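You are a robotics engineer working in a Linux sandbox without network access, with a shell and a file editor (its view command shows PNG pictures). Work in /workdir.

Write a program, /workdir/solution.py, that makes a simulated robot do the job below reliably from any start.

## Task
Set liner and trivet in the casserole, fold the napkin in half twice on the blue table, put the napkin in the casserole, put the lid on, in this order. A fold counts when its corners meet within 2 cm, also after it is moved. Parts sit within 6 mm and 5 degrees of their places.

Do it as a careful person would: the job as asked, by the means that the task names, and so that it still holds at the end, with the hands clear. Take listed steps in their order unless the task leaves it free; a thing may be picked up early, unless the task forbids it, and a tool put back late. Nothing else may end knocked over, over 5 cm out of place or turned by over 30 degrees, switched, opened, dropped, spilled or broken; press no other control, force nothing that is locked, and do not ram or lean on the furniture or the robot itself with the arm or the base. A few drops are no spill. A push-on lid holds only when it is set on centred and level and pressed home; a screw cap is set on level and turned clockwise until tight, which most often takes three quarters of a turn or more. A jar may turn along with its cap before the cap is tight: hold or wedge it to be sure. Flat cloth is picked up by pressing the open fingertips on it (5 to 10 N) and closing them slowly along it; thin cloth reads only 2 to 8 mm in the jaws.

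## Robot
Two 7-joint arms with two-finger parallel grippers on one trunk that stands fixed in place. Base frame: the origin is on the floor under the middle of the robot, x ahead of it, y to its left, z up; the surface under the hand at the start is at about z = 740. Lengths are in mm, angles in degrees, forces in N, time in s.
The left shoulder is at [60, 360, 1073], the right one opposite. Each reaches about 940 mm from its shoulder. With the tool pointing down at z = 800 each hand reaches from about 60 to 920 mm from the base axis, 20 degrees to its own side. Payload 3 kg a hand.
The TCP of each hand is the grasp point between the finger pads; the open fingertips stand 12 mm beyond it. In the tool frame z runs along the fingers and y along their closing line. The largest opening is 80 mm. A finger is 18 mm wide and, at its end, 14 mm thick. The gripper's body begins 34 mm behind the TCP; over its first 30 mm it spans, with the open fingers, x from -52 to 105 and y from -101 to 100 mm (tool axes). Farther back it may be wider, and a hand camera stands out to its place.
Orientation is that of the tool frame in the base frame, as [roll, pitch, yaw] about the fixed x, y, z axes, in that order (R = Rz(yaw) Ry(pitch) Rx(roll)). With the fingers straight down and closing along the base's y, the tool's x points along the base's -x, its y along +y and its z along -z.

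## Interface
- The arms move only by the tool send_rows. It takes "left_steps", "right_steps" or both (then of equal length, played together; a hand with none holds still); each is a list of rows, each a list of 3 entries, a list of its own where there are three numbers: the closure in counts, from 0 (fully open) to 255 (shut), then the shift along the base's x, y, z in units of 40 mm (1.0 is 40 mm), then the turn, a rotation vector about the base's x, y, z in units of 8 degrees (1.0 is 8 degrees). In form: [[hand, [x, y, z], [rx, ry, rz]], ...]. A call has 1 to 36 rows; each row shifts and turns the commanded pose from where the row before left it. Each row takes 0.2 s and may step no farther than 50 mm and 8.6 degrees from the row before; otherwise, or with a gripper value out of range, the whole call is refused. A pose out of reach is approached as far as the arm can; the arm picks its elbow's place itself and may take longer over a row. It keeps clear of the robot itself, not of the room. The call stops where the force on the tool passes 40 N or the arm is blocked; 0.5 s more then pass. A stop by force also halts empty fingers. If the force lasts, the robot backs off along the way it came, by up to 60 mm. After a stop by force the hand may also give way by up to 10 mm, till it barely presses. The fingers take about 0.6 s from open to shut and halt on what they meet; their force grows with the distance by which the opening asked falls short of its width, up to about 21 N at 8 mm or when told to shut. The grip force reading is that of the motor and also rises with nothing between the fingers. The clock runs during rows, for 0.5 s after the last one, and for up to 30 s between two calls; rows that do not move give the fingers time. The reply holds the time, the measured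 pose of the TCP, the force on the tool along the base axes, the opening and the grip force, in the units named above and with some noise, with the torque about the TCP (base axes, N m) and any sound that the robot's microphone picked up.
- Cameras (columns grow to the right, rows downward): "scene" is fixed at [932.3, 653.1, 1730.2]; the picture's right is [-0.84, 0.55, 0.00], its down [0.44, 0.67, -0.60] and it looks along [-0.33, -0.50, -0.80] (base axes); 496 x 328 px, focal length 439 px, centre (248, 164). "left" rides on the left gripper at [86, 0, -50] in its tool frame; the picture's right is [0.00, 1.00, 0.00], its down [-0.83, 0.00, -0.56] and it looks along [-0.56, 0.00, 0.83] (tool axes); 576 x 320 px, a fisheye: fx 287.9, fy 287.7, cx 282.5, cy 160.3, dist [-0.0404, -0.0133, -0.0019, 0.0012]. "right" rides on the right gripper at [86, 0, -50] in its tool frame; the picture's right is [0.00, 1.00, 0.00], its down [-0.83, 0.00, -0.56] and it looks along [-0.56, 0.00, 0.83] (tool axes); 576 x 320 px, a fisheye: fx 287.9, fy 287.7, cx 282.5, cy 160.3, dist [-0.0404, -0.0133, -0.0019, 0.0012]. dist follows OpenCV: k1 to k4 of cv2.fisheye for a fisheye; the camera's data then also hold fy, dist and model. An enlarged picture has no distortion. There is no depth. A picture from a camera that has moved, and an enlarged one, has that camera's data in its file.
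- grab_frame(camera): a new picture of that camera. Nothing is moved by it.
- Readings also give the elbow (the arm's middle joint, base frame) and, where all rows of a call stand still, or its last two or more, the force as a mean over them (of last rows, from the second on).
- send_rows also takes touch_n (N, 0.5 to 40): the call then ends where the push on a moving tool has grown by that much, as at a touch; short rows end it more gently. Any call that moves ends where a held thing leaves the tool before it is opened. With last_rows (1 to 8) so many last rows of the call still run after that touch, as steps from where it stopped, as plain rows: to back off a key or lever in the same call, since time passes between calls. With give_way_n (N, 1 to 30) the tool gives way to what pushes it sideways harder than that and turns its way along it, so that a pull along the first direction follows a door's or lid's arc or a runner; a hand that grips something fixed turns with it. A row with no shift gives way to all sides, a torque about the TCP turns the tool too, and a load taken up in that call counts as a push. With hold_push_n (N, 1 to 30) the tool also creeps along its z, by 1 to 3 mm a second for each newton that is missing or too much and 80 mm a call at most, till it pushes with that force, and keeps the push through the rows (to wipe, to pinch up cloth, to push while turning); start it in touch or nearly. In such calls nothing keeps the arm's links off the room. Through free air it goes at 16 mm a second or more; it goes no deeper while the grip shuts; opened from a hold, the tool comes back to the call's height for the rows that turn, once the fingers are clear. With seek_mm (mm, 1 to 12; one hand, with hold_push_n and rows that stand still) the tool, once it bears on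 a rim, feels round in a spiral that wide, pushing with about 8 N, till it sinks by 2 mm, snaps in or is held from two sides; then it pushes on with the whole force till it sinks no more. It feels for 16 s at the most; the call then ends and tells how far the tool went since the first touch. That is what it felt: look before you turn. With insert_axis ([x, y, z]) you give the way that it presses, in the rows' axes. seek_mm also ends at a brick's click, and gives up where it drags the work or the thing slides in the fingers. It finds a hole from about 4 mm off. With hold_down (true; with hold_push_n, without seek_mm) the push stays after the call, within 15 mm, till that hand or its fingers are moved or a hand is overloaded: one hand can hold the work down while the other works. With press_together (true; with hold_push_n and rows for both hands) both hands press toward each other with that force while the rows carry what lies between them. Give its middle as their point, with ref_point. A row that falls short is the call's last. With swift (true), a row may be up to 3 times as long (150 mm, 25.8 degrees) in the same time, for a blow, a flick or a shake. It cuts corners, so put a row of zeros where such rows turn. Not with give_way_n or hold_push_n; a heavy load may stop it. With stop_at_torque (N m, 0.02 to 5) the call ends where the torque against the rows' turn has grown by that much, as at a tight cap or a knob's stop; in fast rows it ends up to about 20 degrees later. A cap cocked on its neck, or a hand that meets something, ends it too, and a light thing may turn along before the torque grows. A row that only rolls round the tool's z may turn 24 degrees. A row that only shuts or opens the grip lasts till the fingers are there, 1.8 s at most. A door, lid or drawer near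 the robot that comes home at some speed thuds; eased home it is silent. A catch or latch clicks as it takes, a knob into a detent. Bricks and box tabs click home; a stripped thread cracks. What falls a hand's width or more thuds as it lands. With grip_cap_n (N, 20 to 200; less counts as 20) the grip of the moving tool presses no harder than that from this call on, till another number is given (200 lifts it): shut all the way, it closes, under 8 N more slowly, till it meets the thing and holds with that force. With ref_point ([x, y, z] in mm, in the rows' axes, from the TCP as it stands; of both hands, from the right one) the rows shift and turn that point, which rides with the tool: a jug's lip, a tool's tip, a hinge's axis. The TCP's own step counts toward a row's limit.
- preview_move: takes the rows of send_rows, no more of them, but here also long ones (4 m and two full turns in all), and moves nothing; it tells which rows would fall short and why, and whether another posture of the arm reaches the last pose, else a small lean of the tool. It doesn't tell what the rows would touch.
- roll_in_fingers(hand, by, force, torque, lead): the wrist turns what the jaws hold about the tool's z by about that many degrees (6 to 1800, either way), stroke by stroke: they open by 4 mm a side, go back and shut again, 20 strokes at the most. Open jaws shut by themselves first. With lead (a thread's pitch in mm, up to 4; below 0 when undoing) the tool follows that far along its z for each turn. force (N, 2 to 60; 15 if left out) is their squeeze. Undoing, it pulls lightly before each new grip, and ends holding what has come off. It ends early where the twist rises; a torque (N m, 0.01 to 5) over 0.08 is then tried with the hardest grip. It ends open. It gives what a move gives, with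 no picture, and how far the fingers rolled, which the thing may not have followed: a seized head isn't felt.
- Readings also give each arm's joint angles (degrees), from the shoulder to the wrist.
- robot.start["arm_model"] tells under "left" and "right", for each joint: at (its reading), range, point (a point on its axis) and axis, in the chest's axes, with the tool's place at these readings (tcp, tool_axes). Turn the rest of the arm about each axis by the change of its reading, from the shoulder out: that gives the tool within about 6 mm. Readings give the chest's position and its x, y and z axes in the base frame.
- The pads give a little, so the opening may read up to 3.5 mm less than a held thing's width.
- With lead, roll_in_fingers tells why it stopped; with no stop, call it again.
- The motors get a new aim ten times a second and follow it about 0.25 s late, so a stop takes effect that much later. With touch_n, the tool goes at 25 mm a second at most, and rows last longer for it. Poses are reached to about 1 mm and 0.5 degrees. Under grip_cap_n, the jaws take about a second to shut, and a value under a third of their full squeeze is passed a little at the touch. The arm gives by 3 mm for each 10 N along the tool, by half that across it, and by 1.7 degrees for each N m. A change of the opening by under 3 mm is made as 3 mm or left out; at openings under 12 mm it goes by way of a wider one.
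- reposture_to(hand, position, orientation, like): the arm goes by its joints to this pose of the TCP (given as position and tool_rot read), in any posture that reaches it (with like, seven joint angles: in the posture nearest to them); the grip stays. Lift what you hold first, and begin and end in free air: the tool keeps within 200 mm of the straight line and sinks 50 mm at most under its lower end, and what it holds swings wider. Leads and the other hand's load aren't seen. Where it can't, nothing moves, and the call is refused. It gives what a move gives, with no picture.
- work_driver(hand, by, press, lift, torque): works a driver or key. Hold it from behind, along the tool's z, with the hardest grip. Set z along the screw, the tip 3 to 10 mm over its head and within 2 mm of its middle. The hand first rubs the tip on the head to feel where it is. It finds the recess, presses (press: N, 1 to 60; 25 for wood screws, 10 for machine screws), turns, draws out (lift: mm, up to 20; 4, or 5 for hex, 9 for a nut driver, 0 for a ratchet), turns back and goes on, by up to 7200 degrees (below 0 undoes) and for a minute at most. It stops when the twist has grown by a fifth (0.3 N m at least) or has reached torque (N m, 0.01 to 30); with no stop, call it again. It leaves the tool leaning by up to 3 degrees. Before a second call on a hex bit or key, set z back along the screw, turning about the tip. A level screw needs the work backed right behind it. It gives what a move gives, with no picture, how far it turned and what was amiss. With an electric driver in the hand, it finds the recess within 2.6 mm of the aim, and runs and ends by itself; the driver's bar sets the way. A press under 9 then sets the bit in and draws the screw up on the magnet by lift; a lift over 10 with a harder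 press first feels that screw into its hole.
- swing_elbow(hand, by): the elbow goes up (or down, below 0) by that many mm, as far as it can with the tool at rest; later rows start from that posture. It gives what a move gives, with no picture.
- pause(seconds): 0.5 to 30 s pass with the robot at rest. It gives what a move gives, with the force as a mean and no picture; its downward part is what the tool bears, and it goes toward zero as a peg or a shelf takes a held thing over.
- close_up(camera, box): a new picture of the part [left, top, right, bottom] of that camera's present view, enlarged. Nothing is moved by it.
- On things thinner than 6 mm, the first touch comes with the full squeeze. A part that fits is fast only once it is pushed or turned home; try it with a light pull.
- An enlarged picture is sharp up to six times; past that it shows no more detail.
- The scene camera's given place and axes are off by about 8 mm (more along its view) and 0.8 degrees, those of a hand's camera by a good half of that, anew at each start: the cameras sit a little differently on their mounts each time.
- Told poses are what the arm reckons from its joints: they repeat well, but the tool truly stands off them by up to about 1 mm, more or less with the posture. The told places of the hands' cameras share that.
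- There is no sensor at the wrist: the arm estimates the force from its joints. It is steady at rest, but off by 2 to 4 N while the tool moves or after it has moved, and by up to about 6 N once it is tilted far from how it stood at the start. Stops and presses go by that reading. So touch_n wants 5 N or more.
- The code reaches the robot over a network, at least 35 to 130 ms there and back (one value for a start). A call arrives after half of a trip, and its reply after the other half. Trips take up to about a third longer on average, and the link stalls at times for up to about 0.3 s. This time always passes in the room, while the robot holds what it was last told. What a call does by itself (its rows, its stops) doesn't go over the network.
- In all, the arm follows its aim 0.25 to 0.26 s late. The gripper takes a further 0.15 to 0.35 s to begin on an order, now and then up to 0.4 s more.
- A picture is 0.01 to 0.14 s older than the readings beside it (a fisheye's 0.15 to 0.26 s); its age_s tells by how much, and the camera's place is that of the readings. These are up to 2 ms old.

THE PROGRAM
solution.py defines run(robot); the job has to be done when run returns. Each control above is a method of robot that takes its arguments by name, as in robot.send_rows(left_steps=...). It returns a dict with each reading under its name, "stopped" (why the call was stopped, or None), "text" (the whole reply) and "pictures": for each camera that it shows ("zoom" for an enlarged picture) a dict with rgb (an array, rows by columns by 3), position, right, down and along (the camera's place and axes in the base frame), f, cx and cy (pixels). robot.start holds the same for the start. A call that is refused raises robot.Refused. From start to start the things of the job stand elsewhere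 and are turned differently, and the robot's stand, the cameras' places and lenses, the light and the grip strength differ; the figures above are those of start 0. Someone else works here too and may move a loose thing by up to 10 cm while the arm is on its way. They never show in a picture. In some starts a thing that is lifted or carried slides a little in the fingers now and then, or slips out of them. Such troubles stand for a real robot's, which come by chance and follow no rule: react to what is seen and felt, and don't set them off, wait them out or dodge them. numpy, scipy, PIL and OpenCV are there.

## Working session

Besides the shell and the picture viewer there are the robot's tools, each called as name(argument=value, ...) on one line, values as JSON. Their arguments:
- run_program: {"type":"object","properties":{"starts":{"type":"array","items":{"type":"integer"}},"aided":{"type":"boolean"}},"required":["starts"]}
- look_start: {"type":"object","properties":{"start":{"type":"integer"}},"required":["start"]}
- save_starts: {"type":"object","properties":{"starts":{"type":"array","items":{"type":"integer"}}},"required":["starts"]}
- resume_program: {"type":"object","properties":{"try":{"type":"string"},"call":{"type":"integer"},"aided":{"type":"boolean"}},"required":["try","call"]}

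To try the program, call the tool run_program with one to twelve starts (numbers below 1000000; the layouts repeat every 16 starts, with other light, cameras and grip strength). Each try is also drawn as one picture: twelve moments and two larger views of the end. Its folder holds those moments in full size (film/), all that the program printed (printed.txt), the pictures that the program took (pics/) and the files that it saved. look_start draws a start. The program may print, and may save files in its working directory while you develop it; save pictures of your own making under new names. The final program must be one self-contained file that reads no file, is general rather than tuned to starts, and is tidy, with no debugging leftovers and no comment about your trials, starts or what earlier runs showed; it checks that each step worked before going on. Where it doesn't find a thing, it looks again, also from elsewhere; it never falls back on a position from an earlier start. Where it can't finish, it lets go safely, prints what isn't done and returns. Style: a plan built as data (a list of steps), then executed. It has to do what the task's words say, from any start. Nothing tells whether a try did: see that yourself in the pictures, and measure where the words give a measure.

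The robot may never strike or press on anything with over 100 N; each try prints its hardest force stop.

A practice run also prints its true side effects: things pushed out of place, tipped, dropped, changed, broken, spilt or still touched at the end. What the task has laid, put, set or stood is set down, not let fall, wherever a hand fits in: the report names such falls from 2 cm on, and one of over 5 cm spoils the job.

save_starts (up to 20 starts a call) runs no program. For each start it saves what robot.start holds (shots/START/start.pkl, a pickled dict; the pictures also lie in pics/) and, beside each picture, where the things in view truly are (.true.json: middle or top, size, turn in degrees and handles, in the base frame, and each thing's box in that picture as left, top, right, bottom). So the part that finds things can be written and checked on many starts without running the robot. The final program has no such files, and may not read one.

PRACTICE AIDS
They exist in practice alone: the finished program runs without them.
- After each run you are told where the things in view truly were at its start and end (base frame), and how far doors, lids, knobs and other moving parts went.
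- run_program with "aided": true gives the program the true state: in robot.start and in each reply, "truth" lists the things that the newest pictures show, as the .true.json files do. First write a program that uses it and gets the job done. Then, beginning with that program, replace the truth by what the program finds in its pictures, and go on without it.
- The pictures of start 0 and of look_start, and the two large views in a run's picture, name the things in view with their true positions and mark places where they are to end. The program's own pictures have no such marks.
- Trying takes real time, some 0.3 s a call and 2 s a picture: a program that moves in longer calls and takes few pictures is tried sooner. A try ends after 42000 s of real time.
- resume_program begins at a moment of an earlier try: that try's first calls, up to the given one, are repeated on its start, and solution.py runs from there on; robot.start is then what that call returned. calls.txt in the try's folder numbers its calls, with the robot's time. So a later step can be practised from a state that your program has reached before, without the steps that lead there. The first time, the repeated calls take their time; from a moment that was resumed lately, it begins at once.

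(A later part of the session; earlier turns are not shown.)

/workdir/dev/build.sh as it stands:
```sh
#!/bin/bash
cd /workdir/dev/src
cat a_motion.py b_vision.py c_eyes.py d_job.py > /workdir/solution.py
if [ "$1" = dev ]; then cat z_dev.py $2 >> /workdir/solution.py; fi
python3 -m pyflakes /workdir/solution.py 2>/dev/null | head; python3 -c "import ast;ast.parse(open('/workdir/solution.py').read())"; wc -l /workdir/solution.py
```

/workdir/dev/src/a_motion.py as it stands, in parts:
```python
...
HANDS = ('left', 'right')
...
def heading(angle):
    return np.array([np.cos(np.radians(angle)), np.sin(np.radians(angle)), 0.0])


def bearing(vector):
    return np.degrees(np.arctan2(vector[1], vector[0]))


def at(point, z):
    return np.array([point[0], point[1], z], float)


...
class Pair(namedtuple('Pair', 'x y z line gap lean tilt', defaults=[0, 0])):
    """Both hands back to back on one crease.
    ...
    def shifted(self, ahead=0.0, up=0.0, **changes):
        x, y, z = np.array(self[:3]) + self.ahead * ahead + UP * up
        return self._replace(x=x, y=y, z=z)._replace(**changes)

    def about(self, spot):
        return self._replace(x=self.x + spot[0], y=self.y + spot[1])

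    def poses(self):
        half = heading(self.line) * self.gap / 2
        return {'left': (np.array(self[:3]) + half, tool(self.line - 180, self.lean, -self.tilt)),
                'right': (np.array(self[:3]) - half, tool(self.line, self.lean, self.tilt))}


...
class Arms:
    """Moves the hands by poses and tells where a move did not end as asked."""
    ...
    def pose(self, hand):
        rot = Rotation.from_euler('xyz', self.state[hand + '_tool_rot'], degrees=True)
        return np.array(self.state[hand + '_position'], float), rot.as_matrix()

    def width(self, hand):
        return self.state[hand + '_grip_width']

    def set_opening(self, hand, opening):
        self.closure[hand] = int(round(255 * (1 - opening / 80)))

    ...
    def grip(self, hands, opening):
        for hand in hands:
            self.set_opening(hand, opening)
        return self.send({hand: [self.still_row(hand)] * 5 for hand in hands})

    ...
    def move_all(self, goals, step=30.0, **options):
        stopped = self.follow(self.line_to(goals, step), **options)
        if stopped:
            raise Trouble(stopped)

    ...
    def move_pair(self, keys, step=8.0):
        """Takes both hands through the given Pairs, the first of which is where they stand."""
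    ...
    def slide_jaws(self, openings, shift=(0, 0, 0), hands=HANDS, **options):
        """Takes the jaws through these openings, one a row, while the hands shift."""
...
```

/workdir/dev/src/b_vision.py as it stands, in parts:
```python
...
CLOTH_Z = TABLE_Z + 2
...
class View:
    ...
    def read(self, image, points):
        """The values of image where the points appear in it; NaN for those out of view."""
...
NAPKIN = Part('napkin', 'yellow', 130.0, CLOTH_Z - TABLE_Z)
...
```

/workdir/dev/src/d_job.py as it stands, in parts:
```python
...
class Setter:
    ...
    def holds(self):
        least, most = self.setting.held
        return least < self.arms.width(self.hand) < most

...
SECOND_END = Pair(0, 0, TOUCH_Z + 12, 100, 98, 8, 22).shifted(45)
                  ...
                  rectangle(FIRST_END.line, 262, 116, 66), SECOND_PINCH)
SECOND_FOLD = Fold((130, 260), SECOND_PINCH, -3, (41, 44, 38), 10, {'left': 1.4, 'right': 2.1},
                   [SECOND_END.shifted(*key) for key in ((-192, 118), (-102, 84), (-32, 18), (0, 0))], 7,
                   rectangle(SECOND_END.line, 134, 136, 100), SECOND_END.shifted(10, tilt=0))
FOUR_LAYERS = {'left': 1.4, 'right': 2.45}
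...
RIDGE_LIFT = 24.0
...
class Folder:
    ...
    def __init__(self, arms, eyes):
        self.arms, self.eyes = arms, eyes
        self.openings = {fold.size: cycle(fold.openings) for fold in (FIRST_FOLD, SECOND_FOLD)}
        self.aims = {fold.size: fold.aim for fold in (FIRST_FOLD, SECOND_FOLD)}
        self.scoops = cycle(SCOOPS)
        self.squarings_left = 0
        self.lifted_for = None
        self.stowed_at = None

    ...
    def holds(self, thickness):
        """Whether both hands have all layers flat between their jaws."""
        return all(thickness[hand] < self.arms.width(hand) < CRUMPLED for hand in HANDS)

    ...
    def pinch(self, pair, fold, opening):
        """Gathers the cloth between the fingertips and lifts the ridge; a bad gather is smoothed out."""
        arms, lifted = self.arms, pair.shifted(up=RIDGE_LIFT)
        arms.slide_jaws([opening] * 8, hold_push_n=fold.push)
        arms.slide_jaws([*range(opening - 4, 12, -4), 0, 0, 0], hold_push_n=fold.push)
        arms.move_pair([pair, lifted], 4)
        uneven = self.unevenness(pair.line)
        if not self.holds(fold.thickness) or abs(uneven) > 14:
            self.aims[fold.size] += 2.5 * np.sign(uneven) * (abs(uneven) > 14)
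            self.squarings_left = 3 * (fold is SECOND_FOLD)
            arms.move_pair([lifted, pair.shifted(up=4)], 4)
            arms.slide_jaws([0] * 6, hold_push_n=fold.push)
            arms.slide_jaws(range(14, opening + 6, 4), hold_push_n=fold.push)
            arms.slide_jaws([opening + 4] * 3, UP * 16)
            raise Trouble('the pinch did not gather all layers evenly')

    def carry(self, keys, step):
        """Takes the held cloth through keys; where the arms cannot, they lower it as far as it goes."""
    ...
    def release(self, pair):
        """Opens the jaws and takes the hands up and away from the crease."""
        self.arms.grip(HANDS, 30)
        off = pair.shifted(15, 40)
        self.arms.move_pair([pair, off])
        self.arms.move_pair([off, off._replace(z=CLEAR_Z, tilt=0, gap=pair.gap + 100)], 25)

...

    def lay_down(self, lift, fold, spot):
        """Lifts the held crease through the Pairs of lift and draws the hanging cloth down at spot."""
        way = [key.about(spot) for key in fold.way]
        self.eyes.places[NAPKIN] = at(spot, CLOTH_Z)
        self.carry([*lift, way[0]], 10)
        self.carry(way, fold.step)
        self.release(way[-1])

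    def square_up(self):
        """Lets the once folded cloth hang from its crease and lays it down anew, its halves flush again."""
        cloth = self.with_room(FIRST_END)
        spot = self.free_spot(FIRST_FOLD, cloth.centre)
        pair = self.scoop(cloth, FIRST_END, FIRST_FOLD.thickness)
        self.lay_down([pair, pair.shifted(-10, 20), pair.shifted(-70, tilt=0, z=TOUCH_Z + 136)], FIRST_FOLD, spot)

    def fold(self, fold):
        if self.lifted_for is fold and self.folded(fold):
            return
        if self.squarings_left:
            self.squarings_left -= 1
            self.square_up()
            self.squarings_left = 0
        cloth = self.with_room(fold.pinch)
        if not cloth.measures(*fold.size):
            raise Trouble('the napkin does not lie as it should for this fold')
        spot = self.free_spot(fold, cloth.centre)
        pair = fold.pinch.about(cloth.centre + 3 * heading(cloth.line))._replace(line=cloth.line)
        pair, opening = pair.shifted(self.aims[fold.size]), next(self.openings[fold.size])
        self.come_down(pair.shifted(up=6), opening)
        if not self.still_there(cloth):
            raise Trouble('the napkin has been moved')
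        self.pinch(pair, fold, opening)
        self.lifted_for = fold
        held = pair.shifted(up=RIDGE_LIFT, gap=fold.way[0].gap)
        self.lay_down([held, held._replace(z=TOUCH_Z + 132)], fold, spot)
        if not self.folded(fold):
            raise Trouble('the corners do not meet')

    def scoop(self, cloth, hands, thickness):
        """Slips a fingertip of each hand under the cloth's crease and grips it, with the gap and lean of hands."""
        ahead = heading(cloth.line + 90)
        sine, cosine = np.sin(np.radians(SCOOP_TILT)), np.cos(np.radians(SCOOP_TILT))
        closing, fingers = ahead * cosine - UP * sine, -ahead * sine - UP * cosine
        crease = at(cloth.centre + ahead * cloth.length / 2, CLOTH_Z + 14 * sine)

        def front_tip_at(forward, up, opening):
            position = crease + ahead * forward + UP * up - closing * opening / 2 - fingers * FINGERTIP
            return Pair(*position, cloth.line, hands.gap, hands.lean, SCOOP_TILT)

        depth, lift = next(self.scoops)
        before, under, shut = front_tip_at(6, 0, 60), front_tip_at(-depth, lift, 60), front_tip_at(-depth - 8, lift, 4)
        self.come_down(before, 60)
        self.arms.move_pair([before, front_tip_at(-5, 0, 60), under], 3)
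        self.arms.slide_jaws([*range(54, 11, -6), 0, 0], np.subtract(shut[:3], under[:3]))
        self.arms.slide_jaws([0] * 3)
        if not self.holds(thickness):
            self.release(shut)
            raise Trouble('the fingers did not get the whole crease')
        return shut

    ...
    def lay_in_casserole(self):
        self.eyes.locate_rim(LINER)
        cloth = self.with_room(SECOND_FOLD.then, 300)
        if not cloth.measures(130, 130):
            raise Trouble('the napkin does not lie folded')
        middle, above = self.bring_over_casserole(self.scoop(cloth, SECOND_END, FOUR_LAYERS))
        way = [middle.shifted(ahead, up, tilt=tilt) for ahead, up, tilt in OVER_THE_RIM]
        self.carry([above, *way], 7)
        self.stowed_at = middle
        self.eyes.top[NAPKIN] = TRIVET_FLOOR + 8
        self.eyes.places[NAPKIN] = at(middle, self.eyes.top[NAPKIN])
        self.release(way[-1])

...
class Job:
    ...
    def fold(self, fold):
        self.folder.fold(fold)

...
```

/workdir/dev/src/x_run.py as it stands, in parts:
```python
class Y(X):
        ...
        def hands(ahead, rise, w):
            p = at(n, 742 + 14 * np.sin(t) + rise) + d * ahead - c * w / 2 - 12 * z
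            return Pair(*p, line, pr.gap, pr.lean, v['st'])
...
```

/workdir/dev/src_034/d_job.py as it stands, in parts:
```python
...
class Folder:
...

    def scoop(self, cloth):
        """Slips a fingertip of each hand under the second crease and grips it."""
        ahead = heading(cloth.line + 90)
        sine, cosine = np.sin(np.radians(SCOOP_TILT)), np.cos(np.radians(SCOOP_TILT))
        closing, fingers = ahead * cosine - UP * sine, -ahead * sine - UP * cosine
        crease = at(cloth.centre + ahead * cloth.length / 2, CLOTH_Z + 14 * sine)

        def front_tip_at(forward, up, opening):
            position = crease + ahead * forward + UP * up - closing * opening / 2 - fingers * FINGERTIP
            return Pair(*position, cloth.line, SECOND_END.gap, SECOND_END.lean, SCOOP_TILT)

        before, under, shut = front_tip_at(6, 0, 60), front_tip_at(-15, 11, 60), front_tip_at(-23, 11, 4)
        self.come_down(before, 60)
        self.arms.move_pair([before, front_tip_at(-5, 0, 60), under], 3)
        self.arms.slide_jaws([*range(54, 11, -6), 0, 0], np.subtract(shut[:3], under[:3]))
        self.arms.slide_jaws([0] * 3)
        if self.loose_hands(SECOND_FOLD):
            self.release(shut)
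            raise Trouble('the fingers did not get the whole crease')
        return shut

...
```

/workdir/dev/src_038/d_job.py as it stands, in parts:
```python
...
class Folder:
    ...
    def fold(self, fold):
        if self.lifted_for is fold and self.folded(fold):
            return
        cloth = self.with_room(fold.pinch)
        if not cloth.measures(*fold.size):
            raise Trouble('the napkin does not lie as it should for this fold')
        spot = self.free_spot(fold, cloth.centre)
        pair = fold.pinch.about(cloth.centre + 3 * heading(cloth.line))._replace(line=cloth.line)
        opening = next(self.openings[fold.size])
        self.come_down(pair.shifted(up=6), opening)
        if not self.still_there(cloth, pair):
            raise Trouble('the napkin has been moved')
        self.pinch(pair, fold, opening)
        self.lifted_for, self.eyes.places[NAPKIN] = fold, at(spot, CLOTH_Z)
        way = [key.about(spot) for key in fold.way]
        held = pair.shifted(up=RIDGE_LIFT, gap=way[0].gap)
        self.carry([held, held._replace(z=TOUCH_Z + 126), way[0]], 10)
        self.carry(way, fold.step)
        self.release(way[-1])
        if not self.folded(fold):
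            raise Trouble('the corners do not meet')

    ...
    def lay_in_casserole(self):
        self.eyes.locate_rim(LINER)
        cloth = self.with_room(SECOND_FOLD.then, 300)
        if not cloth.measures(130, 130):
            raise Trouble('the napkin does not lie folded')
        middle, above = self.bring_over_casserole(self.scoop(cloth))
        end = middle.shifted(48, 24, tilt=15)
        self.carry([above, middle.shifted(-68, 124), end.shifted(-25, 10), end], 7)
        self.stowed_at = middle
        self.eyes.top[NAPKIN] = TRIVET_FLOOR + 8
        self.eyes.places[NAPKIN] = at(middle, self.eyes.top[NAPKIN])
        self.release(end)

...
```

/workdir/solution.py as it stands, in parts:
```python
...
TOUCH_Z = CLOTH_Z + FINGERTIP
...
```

```bash
cd /workdir/dev && cat > src/r_pinch.py <<'EOF'

np.set_printoptions(precision=1, suppress=True)
def own(robot):
    robot.pause(seconds=0.5)
    for t in robot.grab_frame(camera='scene')['truth']:
        if t['name'] == 'napkin': return np.array(t['own_corners'])
    for t in robot.grab_frame(camera='right')['truth']:
        if t['name'] == 'napkin': return np.array(t['own_corners'])
def run(robot):
    v = dict(aim=0, along=0, opening=41, push=10, step=4, rows=1, turn=0); v.update(V)
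    arms = Arms(robot)
    L, R = arms.pose('left')[0], arms.pose('right')[0]
    line = bearing(L - R)
    pair = Pair(*((L + R) / 2 + v['along'] * heading(line))[:2], TOUCH_Z, line, 100, 8).shifted(v['aim'])
    for h in HANDS: arms.set_opening(h, 41)
    C0 = own(robot)
    if v['aim'] or v['along']: arms.move_all(pair.shifted(up=6).poses(), 3)
    o = v['opening']
    if o != 41: arms.grip(HANDS, o)
    arms.slide_jaws([o] * 8, hold_push_n=v['push'])
    arms.slide_jaws([w for w in range(o - v['step'], 12, -v['step']) for _ in range(v['rows'])] + [0, 0, 0], hold_push_n=v['push'])
    arms.move_pair([pair, pair.shifted(up=24)], 4)
    e = heading(line + 90); d = (C0 - own(robot)) @ e * np.sign((C0 - C0.mean(0)) @ e)
    print(V, [arms.width(h) for h in HANDS], d.round().astype(int)[[0, 1, 3, 2]])
EOF
cat > var.sh <<'EOF'
#!/bin/bash
cd /workdir/dev/src; (cat a_motion.py; echo "CLOTH_Z = 742; TOUCH_Z = 754; V = dict($1)"; cat ${2:-r_pinch.py}) > /workdir/solution.py
EOF
chmod +x var.sh; ./var.sh 'aim=-3'
```

```text
(no output)
```

resume_program(try="041_start128", call=176, aided=true)

```text
start 128: the program ran to its end; ended at 305 s after 9 calls; force stops 0; side effects: roti cloth is still touched; picture: runs/042_start128/film.png
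truly, at the start (base frame, mm): casserole middle [498.0, -149.0, 768.0], turned -96.0 degrees; steel liner middle [669.0, -461.0, 767.0], turned -122.0 degrees; steel trivet middle [554.0, 423.0, 750.0], turned 29.0 degrees; napkin middle [500.0, 133.0, 741.0], its own corners [[367.0, 257.0, 741.0], [380.0, -2.0, 742.0], [632.0, 8.0, 743.0], [626.0, 267.0, 742.0]], 100% lying open; blue table top [700.0, 0.0, 740.0], turned -90.0 degrees; casserole top [498.0, -149.0, 756.0], turned -96.0 degrees; casserole lid middle [856.0, 51.0, 763.0], turned -134.0 degrees
truly, at the end (base frame, mm): casserole middle [497.0, -149.0, 768.0], turned -96.0 degrees; steel liner middle [499.0, -148.0, 775.0], turned -125.0 degrees; steel trivet middle [500.0, -147.0, 762.0], turned 28.0 degrees; napkin middle [514.0, 184.0, 747.0], its own corners [[635.0, 218.0, 741.0], [477.0, 65.0, 741.0], [478.0, 63.0, 743.0], [636.0, 215.0, 743.0]], 45% lying open; blue table top [700.0, 0.0, 740.0], turned -90.0 degrees; casserole top [497.0, -149.0, 756.0], turned -96.0 degrees; casserole lid middle [856.0, 51.0, 763.0], turned -134.0 degrees
{'aim': -3} [4.0, 4.4] [17 23 17 22]
```

```bash
cd /workdir/dev; ./var.sh 'step=3,rows=3'
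```

```text
(no output)
```

resume_program(try="041_start128", call=176, aided=true)

```text
start 128: the program ran to its end; ended at 310 s after 8 calls; force stops 0; side effects: roti cloth is still touched; picture: runs/043_start128/film.png
truly, at the start (base frame, mm): casserole middle [498.0, -149.0, 768.0], turned -96.0 degrees; steel liner middle [669.0, -461.0, 767.0], turned -122.0 degrees; steel trivet middle [554.0, 423.0, 750.0], turned 29.0 degrees; napkin middle [500.0, 133.0, 741.0], its own corners [[367.0, 257.0, 741.0], [380.0, -2.0, 742.0], [632.0, 8.0, 743.0], [626.0, 267.0, 742.0]], 100% lying open; blue table top [700.0, 0.0, 740.0], turned -90.0 degrees; casserole top [498.0, -149.0, 756.0], turned -96.0 degrees; casserole lid middle [856.0, 51.0, 763.0], turned -134.0 degrees
truly, at the end (base frame, mm): casserole middle [497.0, -149.0, 768.0], turned -96.0 degrees; steel liner middle [499.0, -148.0, 775.0], turned -125.0 degrees; steel trivet middle [500.0, -147.0, 762.0], turned 28.0 degrees; napkin middle [510.0, 183.0, 747.0], its own corners [[631.0, 232.0, 741.0], [463.0, 62.0, 741.0], [477.0, 62.0, 742.0], [631.0, 216.0, 741.0]], 46% lying open; blue table top [700.0, 0.0, 740.0], turned -90.0 degrees; casserole lid middle [856.0, 51.0, 763.0], turned -134.0 degrees
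{'step': 3, 'rows': 3} [2.3, 1.9] [10 11 20 21]
```

```bash
cd /workdir/dev; ./var.sh 'push=6'
```

```text
(no output)
```

resume_program(try="041_start128", call=176, aided=true)

```text
start 128: the program ran to its end; ended at 302 s after 7 calls; force stops 0; side effects: roti cloth is still touched; picture: runs/044_start128/film.png
truly, at the start (base frame, mm): casserole middle [498.0, -149.0, 768.0], turned -96.0 degrees; steel liner middle [669.0, -461.0, 767.0], turned -122.0 degrees; steel trivet middle [554.0, 423.0, 750.0], turned 29.0 degrees; napkin middle [500.0, 133.0, 741.0], its own corners [[367.0, 257.0, 741.0], [380.0, -2.0, 742.0], [632.0, 8.0, 743.0], [626.0, 267.0, 742.0]], 100% lying open; blue table top [700.0, 0.0, 740.0], turned -90.0 degrees; casserole top [498.0, -149.0, 756.0], turned -96.0 degrees; casserole lid middle [856.0, 51.0, 763.0], turned -134.0 degrees
truly, at the end (base frame, mm): casserole middle [497.0, -149.0, 768.0], turned -96.0 degrees; steel liner middle [499.0, -148.0, 775.0], turned -125.0 degrees; steel trivet middle [500.0, -147.0, 762.0], turned 28.0 degrees; napkin middle [509.0, 183.0, 746.0], its own corners [[632.0, 230.0, 741.0], [460.0, 61.0, 741.0], [474.0, 61.0, 742.0], [631.0, 216.0, 742.0]], 46% lying open; blue table top [700.0, 0.0, 740.0], turned -90.0 degrees; casserole lid middle [856.0, 51.0, 763.0], turned -134.0 degrees
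{'push': 6} [4.0, 1.9] [11  8 20 18]
```

```bash
cd /workdir/dev; ./var.sh 'aim=-3'
```

```text
(no output)
```

resume_program(try="041_start132", call=189, aided=true)

```text
start 132: the program ran to its end; ended at 338 s after 8 calls; force stops 0; side effects: roti cloth is still touched; picture: runs/045_start132/film.png
truly, at the start (base frame, mm): casserole middle [492.0, -195.0, 768.0], turned -94.0 degrees; steel liner middle [550.0, -504.0, 767.0], turned 64.0 degrees; steel trivet middle [501.0, 405.0, 750.0], turned -61.0 degrees; napkin middle [520.0, 88.0, 741.0], its own corners [[384.0, 208.0, 741.0], [405.0, -50.0, 743.0], [656.0, -33.0, 743.0], [642.0, 225.0, 742.0]], 100% lying open; blue table top [700.0, -50.0, 740.0], turned -90.0 degrees; casserole top [492.0, -195.0, 756.0], turned -94.0 degrees; casserole lid middle [867.0, 42.0, 763.0], turned 65.0 degrees
truly, at the end (base frame, mm): casserole middle [492.0, -195.0, 768.0], turned -94.0 degrees; steel liner middle [492.0, -194.0, 775.0], turned 68.0 degrees; steel trivet middle [492.0, -193.0, 762.0], turned -61.0 degrees; napkin middle [527.0, 134.0, 746.0], its own corners [[648.0, 170.0, 741.0], [488.0, 14.0, 741.0], [491.0, 11.0, 742.0], [651.0, 166.0, 743.0]], 46% lying open; blue table top [700.0, -50.0, 740.0], turned -90.0 degrees; casserole top [492.0, -195.0, 756.0], turned -94.0 degrees; casserole lid middle [867.0, 42.0, 763.0], turned 65.0 degrees
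{'aim': -3} [4.1, 4.4] [18 18 17 18]
```

resume_program(try="041_start133", call=171, aided=true)

```text
start 133: the program ran to its end; ended at 305 s after 9 calls; force stops 0; side effects: roti cloth is still touched; picture: runs/046_start133/film.png
truly, at the start (base frame, mm): casserole middle [504.0, -243.0, 768.0], turned 90.0 degrees; steel liner middle [544.0, -521.0, 767.0], turned -9.0 degrees; steel trivet middle [438.0, 422.0, 750.0], turned -20.0 degrees; napkin middle [520.0, 88.0, 741.0], its own corners [[384.0, 208.0, 741.0], [405.0, -50.0, 743.0], [656.0, -33.0, 743.0], [642.0, 225.0, 742.0]], 100% lying open; blue table top [700.0, -50.0, 740.0], turned -90.0 degrees; casserole top [504.0, -243.0, 756.0], turned 90.0 degrees; casserole lid middle [821.0, 22.0, 763.0], turned -107.0 degrees
truly, at the end (base frame, mm): casserole middle [503.0, -243.0, 768.0], turned 90.0 degrees; steel liner middle [504.0, -243.0, 775.0], turned -8.0 degrees; steel trivet middle [505.0, -243.0, 762.0], turned -23.0 degrees; napkin middle [528.0, 84.0, 747.0], its own corners [[649.0, 117.0, 741.0], [490.0, -34.0, 741.0], [493.0, -37.0, 743.0], [650.0, 114.0, 743.0]], 45% lying open; blue table top [700.0, -50.0, 740.0], turned -90.0 degrees; casserole top [503.0, -243.0, 756.0], turned 90.0 degrees; casserole lid middle [821.0, 22.0, 763.0], turned -107.0 degrees
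{'aim': -3} [4.5, 4.4] [18 21 19 21]
```

resume_program(try="041_start136", call=183, aided=true)

```text
start 136: the program ran to its end; ended at 338 s after 9 calls; force stops 0; side effects: roti cloth is still touched; picture: runs/047_start136/film.png
truly, at the start (base frame, mm): casserole middle [494.0, -245.0, 768.0], turned -91.0 degrees; steel liner middle [493.0, -565.0, 767.0], turned -121.0 degrees; steel trivet middle [643.0, 386.0, 750.0], turned 94.0 degrees; napkin middle [482.0, 34.0, 741.0], its own corners [[349.0, 157.0, 741.0], [363.0, -101.0, 742.0], [615.0, -90.0, 743.0], [607.0, 168.0, 742.0]], 100% lying open; blue table top [700.0, -100.0, 740.0], turned -90.0 degrees; casserole top [494.0, -245.0, 756.0], turned -91.0 degrees; casserole lid middle [822.0, 41.0, 763.0], turned 1.0 degrees
truly, at the end (base frame, mm): casserole middle [494.0, -245.0, 768.0], turned -91.0 degrees; steel liner middle [495.0, -244.0, 775.0], turned -121.0 degrees; steel trivet middle [494.0, -243.0, 762.0], turned 95.0 degrees; napkin middle [519.0, 89.0, 747.0], its own corners [[639.0, 124.0, 741.0], [482.0, -28.0, 741.0], [484.0, -32.0, 743.0], [640.0, 122.0, 743.0]], 45% lying open; blue table top [700.0, -100.0, 740.0], turned -90.0 degrees; casserole top [494.0, -245.0, 756.0], turned -91.0 degrees; casserole lid middle [822.0, 41.0, 763.0], turned 1.0 degrees
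{'aim': -3} [2.2, 2.9] [18 21 18 21]
```

resume_program(try="041_start138", call=186, aided=true)

```text
start 138: the program ran to its end; ended at 323 s after 9 calls; force stops 0; side effects: roti cloth is still touched; picture: runs/048_start138/film.png
truly, at the start (base frame, mm): casserole middle [542.0, -234.0, 768.0], turned -91.0 degrees; steel liner middle [536.0, -524.0, 767.0], turned 17.0 degrees; steel trivet middle [589.0, 376.0, 750.0], turned 124.0 degrees; napkin middle [559.0, 81.0, 741.0], its own corners [[430.0, 209.0, 741.0], [436.0, -50.0, 742.0], [688.0, -47.0, 743.0], [688.0, 211.0, 742.0]], 100% lying open; blue table top [750.0, -50.0, 740.0], turned -90.0 degrees; casserole top [542.0, -234.0, 756.0], turned -91.0 degrees; casserole lid middle [897.0, -172.0, 763.0], turned 137.0 degrees
truly, at the end (base frame, mm): casserole middle [541.0, -234.0, 768.0], turned -91.0 degrees; steel liner middle [542.0, -234.0, 775.0], turned 19.0 degrees; steel trivet middle [542.0, -234.0, 762.0], turned 127.0 degrees; napkin middle [568.0, 100.0, 747.0], its own corners [[687.0, 136.0, 741.0], [532.0, -19.0, 741.0], [534.0, -22.0, 743.0], [689.0, 133.0, 743.0]], 44% lying open; blue table top [750.0, -50.0, 740.0], turned -90.0 degrees; casserole top [541.0, -234.0, 756.0], turned -91.0 degrees; casserole lid middle [897.0, -172.0, 763.0], turned 137.0 degrees
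{'aim': -3} [3.8, 4.5] [18 22 17 21]
```

resume_program(try="041_start139", call=179, aided=true)

```text
start 139: the program ran to its end; ended at 314 s after 9 calls; force stops 0; side effects: roti cloth is still touched; picture: runs/049_start139/film.png
truly, at the start (base frame, mm): casserole middle [508.0, -188.0, 768.0], turned -93.0 degrees; steel liner middle [588.0, -511.0, 767.0], turned -61.0 degrees; steel trivet middle [540.0, 359.0, 750.0], turned 6.0 degrees; napkin middle [487.0, 113.0, 741.0], its own corners [[347.0, 229.0, 741.0], [376.0, -29.0, 742.0], [627.0, -3.0, 743.0], [604.0, 254.0, 742.0]], 100% lying open; blue table top [700.0, -50.0, 740.0], turned -90.0 degrees; casserole top [508.0, -188.0, 756.0], turned -93.0 degrees; casserole lid middle [828.0, -72.0, 763.0], turned -113.0 degrees
truly, at the end (base frame, mm): casserole middle [507.0, -188.0, 768.0], turned -93.0 degrees; steel liner middle [508.0, -188.0, 775.0], turned -62.0 degrees; steel trivet middle [509.0, -187.0, 762.0], turned 7.0 degrees; napkin middle [505.0, 139.0, 747.0], its own corners [[629.0, 185.0, 741.0], [454.0, 19.0, 741.0], [470.0, 18.0, 743.0], [627.0, 169.0, 743.0]], 46% lying open; blue table top [700.0, -50.0, 740.0], turned -90.0 degrees; casserole top [507.0, -188.0, 756.0], turned -93.0 degrees; casserole lid middle [828.0, -72.0, 763.0], turned -113.0 degrees
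{'aim': -3} [4.2, 2.0] [ 8 10 20 20]
```

```bash
cd /workdir/dev; ./var.sh 'aim=-3,along=-3'
```

```text
(no output)
```

resume_program(try="041_start139", call=179, aided=true)

```text
start 139: the program ran to its end; ended at 314 s after 9 calls; force stops 0; side effects: roti cloth is still touched; picture: runs/050_start139/film.png
truly, at the start (base frame, mm): casserole middle [508.0, -188.0, 768.0], turned -93.0 degrees; steel liner middle [588.0, -511.0, 767.0], turned -61.0 degrees; steel trivet middle [540.0, 359.0, 750.0], turned 6.0 degrees; napkin middle [487.0, 113.0, 741.0], its own corners [[347.0, 229.0, 741.0], [376.0, -29.0, 742.0], [627.0, -3.0, 743.0], [604.0, 254.0, 742.0]], 100% lying open; blue table top [700.0, -50.0, 740.0], turned -90.0 degrees; casserole top [508.0, -188.0, 756.0], turned -93.0 degrees; casserole lid middle [828.0, -72.0, 763.0], turned -113.0 degrees
truly, at the end (base frame, mm): casserole middle [507.0, -188.0, 768.0], turned -93.0 degrees; steel liner middle [508.0, -188.0, 775.0], turned -62.0 degrees; steel trivet middle [509.0, -187.0, 762.0], turned 7.0 degrees; napkin middle [508.0, 137.0, 747.0], its own corners [[629.0, 171.0, 741.0], [468.0, 18.0, 741.0], [471.0, 16.0, 744.0], [630.0, 169.0, 743.0]], 45% lying open; blue table top [700.0, -50.0, 740.0], turned -90.0 degrees; casserole top [507.0, -188.0, 756.0], turned -93.0 degrees; casserole lid middle [828.0, -72.0, 763.0], turned -113.0 degrees
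{'aim': -3, 'along': -3} [4.4, 5.1] [18 19 18 20]
```

```bash
cd /workdir/dev; ./var.sh 'aim=-5'
```

```text
(no output)
```

resume_program(try="041_start139", call=179, aided=true)

```text
start 139: the program ran to its end; ended at 314 s after 9 calls; force stops 0; side effects: roti cloth is still touched; picture: runs/051_start139/film.png
truly, at the start (base frame, mm): casserole middle [508.0, -188.0, 768.0], turned -93.0 degrees; steel liner middle [588.0, -511.0, 767.0], turned -61.0 degrees; steel trivet middle [540.0, 359.0, 750.0], turned 6.0 degrees; napkin middle [487.0, 113.0, 741.0], its own corners [[347.0, 229.0, 741.0], [376.0, -29.0, 742.0], [627.0, -3.0, 743.0], [604.0, 254.0, 742.0]], 100% lying open; blue table top [700.0, -50.0, 740.0], turned -90.0 degrees; casserole top [508.0, -188.0, 756.0], turned -93.0 degrees; casserole lid middle [828.0, -72.0, 763.0], turned -113.0 degrees
truly, at the end (base frame, mm): casserole middle [507.0, -188.0, 768.0], turned -93.0 degrees; steel liner middle [508.0, -188.0, 775.0], turned -62.0 degrees; steel trivet middle [509.0, -187.0, 762.0], turned 7.0 degrees; napkin middle [505.0, 137.0, 747.0], its own corners [[619.0, 182.0, 741.0], [475.0, 15.0, 741.0], [477.0, 14.0, 744.0], [620.0, 181.0, 743.0]], 43% lying open; blue table top [700.0, -50.0, 740.0], turned -90.0 degrees; casserole top [507.0, -188.0, 756.0], turned -93.0 degrees; casserole lid middle [828.0, -72.0, 763.0], turned -113.0 degrees
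{'aim': -5} [5.7, 4.4] [17 22 16 23]
```

resume_program(try="041_start138", call=186, aided=true)

```text
start 138: the program ran to its end; ended at 322 s after 9 calls; force stops 0; side effects: roti cloth is still touched; picture: runs/052_start138/film.png
truly, at the start (base frame, mm): casserole middle [542.0, -234.0, 768.0], turned -91.0 degrees; steel liner middle [536.0, -524.0, 767.0], turned 17.0 degrees; steel trivet middle [589.0, 376.0, 750.0], turned 124.0 degrees; napkin middle [559.0, 81.0, 741.0], its own corners [[430.0, 209.0, 741.0], [436.0, -50.0, 742.0], [688.0, -47.0, 743.0], [688.0, 211.0, 742.0]], 100% lying open; blue table top [750.0, -50.0, 740.0], turned -90.0 degrees; casserole top [542.0, -234.0, 756.0], turned -91.0 degrees; casserole lid middle [897.0, -172.0, 763.0], turned 137.0 degrees
truly, at the end (base frame, mm): casserole middle [541.0, -234.0, 768.0], turned -91.0 degrees; steel liner middle [542.0, -234.0, 775.0], turned 19.0 degrees; steel trivet middle [542.0, -234.0, 762.0], turned 127.0 degrees; napkin middle [568.0, 99.0, 748.0], its own corners [[688.0, 132.0, 741.0], [526.0, -18.0, 741.0], [533.0, -21.0, 743.0], [688.0, 121.0, 743.0]], 45% lying open; blue table top [750.0, -50.0, 740.0], turned -90.0 degrees; casserole top [541.0, -234.0, 756.0], turned -91.0 degrees; casserole lid middle [897.0, -172.0, 763.0], turned 137.0 degrees
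{'aim': -5} [3.8, 9.6] [21 18 26 21]
```

```bash
cd /workdir/dev; ./var.sh 'aim=0,along=-3'
```

```text
(no output)
```

resume_program(try="041_start139", call=179, aided=true)

```text
start 139: the program ran to its end; ended at 314 s after 9 calls; force stops 0; side effects: roti cloth is still touched; picture: runs/053_start139/film.png
truly, at the start (base frame, mm): casserole middle [508.0, -188.0, 768.0], turned -93.0 degrees; steel liner middle [588.0, -511.0, 767.0], turned -61.0 degrees; steel trivet middle [540.0, 359.0, 750.0], turned 6.0 degrees; napkin middle [487.0, 113.0, 741.0], its own corners [[347.0, 229.0, 741.0], [376.0, -29.0, 742.0], [627.0, -3.0, 743.0], [604.0, 254.0, 742.0]], 100% lying open; blue table top [700.0, -50.0, 740.0], turned -90.0 degrees; casserole top [508.0, -188.0, 756.0], turned -93.0 degrees; casserole lid middle [828.0, -72.0, 763.0], turned -113.0 degrees
truly, at the end (base frame, mm): casserole middle [507.0, -188.0, 768.0], turned -93.0 degrees; steel liner middle [508.0, -188.0, 775.0], turned -62.0 degrees; steel trivet middle [509.0, -187.0, 762.0], turned 7.0 degrees; napkin middle [504.0, 136.0, 747.0], its own corners [[625.0, 169.0, 741.0], [465.0, 18.0, 741.0], [467.0, 17.0, 743.0], [626.0, 167.0, 743.0]], 44% lying open; blue table top [700.0, -50.0, 740.0], turned -90.0 degrees; casserole top [507.0, -188.0, 756.0], turned -93.0 degrees; casserole lid middle [828.0, -72.0, 763.0], turned -113.0 degrees
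{'aim': 0, 'along': -3} [2.4, 4.4] [22 17 22 18]
```

resume_program(try="041_start138", call=186, aided=true)

```text
start 138: the program ran to its end; ended at 323 s after 9 calls; force stops 0; side effects: roti cloth is still touched; picture: runs/054_start138/film.png
truly, at the start (base frame, mm): casserole middle [542.0, -234.0, 768.0], turned -91.0 degrees; steel liner middle [536.0, -524.0, 767.0], turned 17.0 degrees; steel trivet middle [589.0, 376.0, 750.0], turned 124.0 degrees; napkin middle [559.0, 81.0, 741.0], its own corners [[430.0, 209.0, 741.0], [436.0, -50.0, 742.0], [688.0, -47.0, 743.0], [688.0, 211.0, 742.0]], 100% lying open; blue table top [750.0, -50.0, 740.0], turned -90.0 degrees; casserole top [542.0, -234.0, 756.0], turned -91.0 degrees; casserole lid middle [897.0, -172.0, 763.0], turned 137.0 degrees
truly, at the end (base frame, mm): casserole middle [541.0, -234.0, 768.0], turned -91.0 degrees; steel liner middle [542.0, -234.0, 775.0], turned 19.0 degrees; steel trivet middle [542.0, -234.0, 762.0], turned 127.0 degrees; napkin middle [566.0, 98.0, 747.0], its own corners [[685.0, 135.0, 741.0], [531.0, -20.0, 741.0], [534.0, -24.0, 743.0], [687.0, 131.0, 743.0]], 43% lying open; blue table top [750.0, -50.0, 740.0], turned -90.0 degrees; casserole top [541.0, -234.0, 756.0], turned -91.0 degrees; casserole lid middle [897.0, -172.0, 763.0], turned 137.0 degrees
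{'aim': 0, 'along': -3} [3.8, 4.2] [21 20 20 20]
```

resume_program(try="041_start136", call=183, aided=true)

```text
start 136: the program ran to its end; ended at 342 s after 8 calls; force stops 0; side effects: roti cloth is still touched; picture: runs/055_start136/film.png
truly, at the start (base frame, mm): casserole middle [494.0, -245.0, 768.0], turned -91.0 degrees; steel liner middle [493.0, -565.0, 767.0], turned -121.0 degrees; steel trivet middle [643.0, 386.0, 750.0], turned 94.0 degrees; napkin middle [482.0, 34.0, 741.0], its own corners [[349.0, 157.0, 741.0], [363.0, -101.0, 742.0], [615.0, -90.0, 743.0], [607.0, 168.0, 742.0]], 100% lying open; blue table top [700.0, -100.0, 740.0], turned -90.0 degrees; casserole top [494.0, -245.0, 756.0], turned -91.0 degrees; casserole lid middle [822.0, 41.0, 763.0], turned 1.0 degrees
truly, at the end (base frame, mm): casserole middle [494.0, -245.0, 768.0], turned -91.0 degrees; steel liner middle [495.0, -244.0, 775.0], turned -121.0 degrees; steel trivet middle [494.0, -243.0, 762.0], turned 95.0 degrees; napkin middle [515.0, 87.0, 746.0], its own corners [[637.0, 123.0, 741.0], [478.0, -32.0, 741.0], [480.0, -36.0, 743.0], [638.0, 120.0, 743.0]], 46% lying open; blue table top [700.0, -100.0, 740.0], turned -90.0 degrees; casserole top [494.0, -245.0, 756.0], turned -91.0 degrees; casserole lid middle [822.0, 41.0, 763.0], turned 1.0 degrees
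{'aim': 0, 'along': -3} [4.0, 4.4] [21 16 21 16]
```

resume_program(try="041_start132", call=189, aided=true)

```text
start 132: the program ran to its end; ended at 342 s after 9 calls; force stops 0; side effects: roti cloth is still touched; picture: runs/056_start132/film.png
truly, at the start (base frame, mm): casserole middle [492.0, -195.0, 768.0], turned -94.0 degrees; steel liner middle [550.0, -504.0, 767.0], turned 64.0 degrees; steel trivet middle [501.0, 405.0, 750.0], turned -61.0 degrees; napkin middle [520.0, 88.0, 741.0], its own corners [[384.0, 208.0, 741.0], [405.0, -50.0, 743.0], [656.0, -33.0, 743.0], [642.0, 225.0, 742.0]], 100% lying open; blue table top [700.0, -50.0, 740.0], turned -90.0 degrees; casserole top [492.0, -195.0, 756.0], turned -94.0 degrees; casserole lid middle [867.0, 42.0, 763.0], turned 65.0 degrees
truly, at the end (base frame, mm): casserole middle [492.0, -195.0, 768.0], turned -94.0 degrees; steel liner middle [492.0, -194.0, 775.0], turned 68.0 degrees; steel trivet middle [492.0, -193.0, 762.0], turned -61.0 degrees; napkin middle [526.0, 132.0, 747.0], its own corners [[645.0, 167.0, 741.0], [488.0, 14.0, 741.0], [491.0, 10.0, 742.0], [647.0, 162.0, 742.0]], 44% lying open; blue table top [700.0, -50.0, 740.0], turned -90.0 degrees; casserole lid middle [867.0, 42.0, 763.0], turned 65.0 degrees
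{'aim': 0, 'along': -3} [2.4, 2.9] [22 18 23 18]
```

```bash
cd /workdir/dev; ./var.sh 'aim=-3,along=-3'
```

```text
(no output)
```

resume_program(try="041_start136", call=183, aided=true)

```text
start 136: the program ran to its end; ended at 338 s after 8 calls; force stops 0; side effects: roti cloth is still touched; picture: runs/057_start136/film.png
truly, at the start (base frame, mm): casserole middle [494.0, -245.0, 768.0], turned -91.0 degrees; steel liner middle [493.0, -565.0, 767.0], turned -121.0 degrees; steel trivet middle [643.0, 386.0, 750.0], turned 94.0 degrees; napkin middle [482.0, 34.0, 741.0], its own corners [[349.0, 157.0, 741.0], [363.0, -101.0, 742.0], [615.0, -90.0, 743.0], [607.0, 168.0, 742.0]], 100% lying open; blue table top [700.0, -100.0, 740.0], turned -90.0 degrees; casserole top [494.0, -245.0, 756.0], turned -91.0 degrees; casserole lid middle [822.0, 41.0, 763.0], turned 1.0 degrees
truly, at the end (base frame, mm): casserole middle [494.0, -245.0, 768.0], turned -91.0 degrees; steel liner middle [495.0, -244.0, 775.0], turned -121.0 degrees; steel trivet middle [494.0, -243.0, 762.0], turned 95.0 degrees; napkin middle [518.0, 89.0, 746.0], its own corners [[640.0, 125.0, 741.0], [479.0, -30.0, 741.0], [481.0, -34.0, 743.0], [641.0, 122.0, 743.0]], 46% lying open; blue table top [700.0, -100.0, 740.0], turned -90.0 degrees; casserole lid middle [822.0, 41.0, 763.0], turned 1.0 degrees
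{'aim': -3, 'along': -3} [2.2, 4.6] [17 18 17 18]
```

resume_program(try="041_start132", call=189, aided=true)

```text
start 132: the program ran to its end; ended at 340 s after 9 calls; force stops 0; side effects: roti cloth is still touched; picture: runs/058_start132/film.png
truly, at the start (base frame, mm): casserole middle [492.0, -195.0, 768.0], turned -94.0 degrees; steel liner middle [550.0, -504.0, 767.0], turned 64.0 degrees; steel trivet middle [501.0, 405.0, 750.0], turned -61.0 degrees; napkin middle [520.0, 88.0, 741.0], its own corners [[384.0, 208.0, 741.0], [405.0, -50.0, 743.0], [656.0, -33.0, 743.0], [642.0, 225.0, 742.0]], 100% lying open; blue table top [700.0, -50.0, 740.0], turned -90.0 degrees; casserole top [492.0, -195.0, 756.0], turned -94.0 degrees; casserole lid middle [867.0, 42.0, 763.0], turned 65.0 degrees
truly, at the end (base frame, mm): casserole middle [492.0, -195.0, 768.0], turned -94.0 degrees; steel liner middle [492.0, -194.0, 775.0], turned 68.0 degrees; steel trivet middle [492.0, -193.0, 762.0], turned -61.0 degrees; napkin middle [527.0, 134.0, 747.0], its own corners [[647.0, 170.0, 741.0], [490.0, 17.0, 741.0], [493.0, 13.0, 742.0], [650.0, 165.0, 743.0]], 44% lying open; blue table top [700.0, -50.0, 740.0], turned -90.0 degrees; casserole lid middle [867.0, 42.0, 763.0], turned 65.0 degrees
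{'aim': -3, 'along': -3} [2.4, 4.2] [18 22 18 21]
```

resume_program(try="041_start133", call=171, aided=true)

```text
start 133: the program ran to its end; ended at 305 s after 8 calls; force stops 0; side effects: roti cloth is still touched; picture: runs/059_start133/film.png
truly, at the start (base frame, mm): casserole middle [504.0, -243.0, 768.0], turned 90.0 degrees; steel liner middle [544.0, -521.0, 767.0], turned -9.0 degrees; steel trivet middle [438.0, 422.0, 750.0], turned -20.0 degrees; napkin middle [520.0, 88.0, 741.0], its own corners [[384.0, 208.0, 741.0], [405.0, -50.0, 743.0], [656.0, -33.0, 743.0], [642.0, 225.0, 742.0]], 100% lying open; blue table top [700.0, -50.0, 740.0], turned -90.0 degrees; casserole top [504.0, -243.0, 756.0], turned 90.0 degrees; casserole lid middle [821.0, 22.0, 763.0], turned -107.0 degrees
truly, at the end (base frame, mm): casserole middle [503.0, -243.0, 768.0], turned 90.0 degrees; steel liner middle [504.0, -243.0, 775.0], turned -8.0 degrees; steel trivet middle [505.0, -243.0, 762.0], turned -23.0 degrees; napkin middle [528.0, 84.0, 746.0], its own corners [[650.0, 118.0, 741.0], [488.0, -35.0, 741.0], [491.0, -38.0, 743.0], [652.0, 114.0, 743.0]], 45% lying open; blue table top [700.0, -50.0, 740.0], turned -90.0 degrees; casserole lid middle [821.0, 22.0, 763.0], turned -107.0 degrees
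{'aim': -3, 'along': -3} [4.2, 4.5] [17 18 18 19]
```

```bash
cd /workdir/dev && python3 - <<'EOF'
p='src/d_job.py'
s=open(p).read()
def rep(a,b):
    global s
    assert s.count(a)==1,(s.count(a),a)
    s=s.replace(a,b)
a=s.index('    def lay_down('); b=s.index('    def fold(self, fold):\n        if self.lifted_for')
s=s[:a]+s[b:]
rep('''        if self.squarings_left:
            self.squarings_left -= 1
            self.square_up()
            self.squarings_left = 0
''','')
rep("        self.squarings_left = 0\n","")
rep("            self.squarings_left = 3 * (fold is SECOND_FOLD)\n","")
rep('''        self.lifted_for = fold
        held = pair.shifted(up=RIDGE_LIFT, gap=fold.way[0].gap)
        self.lay_down([held, held._replace(z=TOUCH_Z + 132)], fold, spot)
''','''        self.lifted_for, self.eyes.places[NAPKIN] = fold, at(spot, CLOTH_Z)
        way = [key.about(spot) for key in fold.way]
        held = pair.shifted(up=RIDGE_LIFT, gap=way[0].gap)
        self.carry([held, held._replace(z=TOUCH_Z + 132), way[0]], 10)
        self.carry(way, fold.step)
        self.release(way[-1])
''')
rep('''    def scoop(self, cloth, hands, thickness):
        """Slips a fingertip of each hand under the cloth's crease and grips it, with the gap and lean of hands."""''','''    def scoop(self, cloth):
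        """Slips a fingertip of each hand under the folded napkin's crease and grips it."""''')
rep("hands.gap, hands.lean,","SECOND_END.gap, SECOND_END.lean,")
rep("        if not self.holds(thickness):\n","        if not self.holds(FOUR_LAYERS):\n")
rep("self.scoop(cloth, SECOND_END, FOUR_LAYERS))","self.scoop(cloth))")
rep('''        pair = fold.pinch.about(cloth.centre + 3 * heading(cloth.line))._replace(line=cloth.line)
        pair, opening = pair.shifted(self.aims[fold.size]), next(self.openings[fold.size])
''','''        pair = fold.pinch.about(cloth.centre)._replace(line=cloth.line).shifted(self.aims[fold.size])
        opening = next(self.openings[fold.size])
''')
rep("SECOND_PINCH, -3,","SECOND_PINCH, -2.5,")
open(p,'w').write(s)
EOF
./build.sh dev
```

```text
1276 /workdir/solution.py
```

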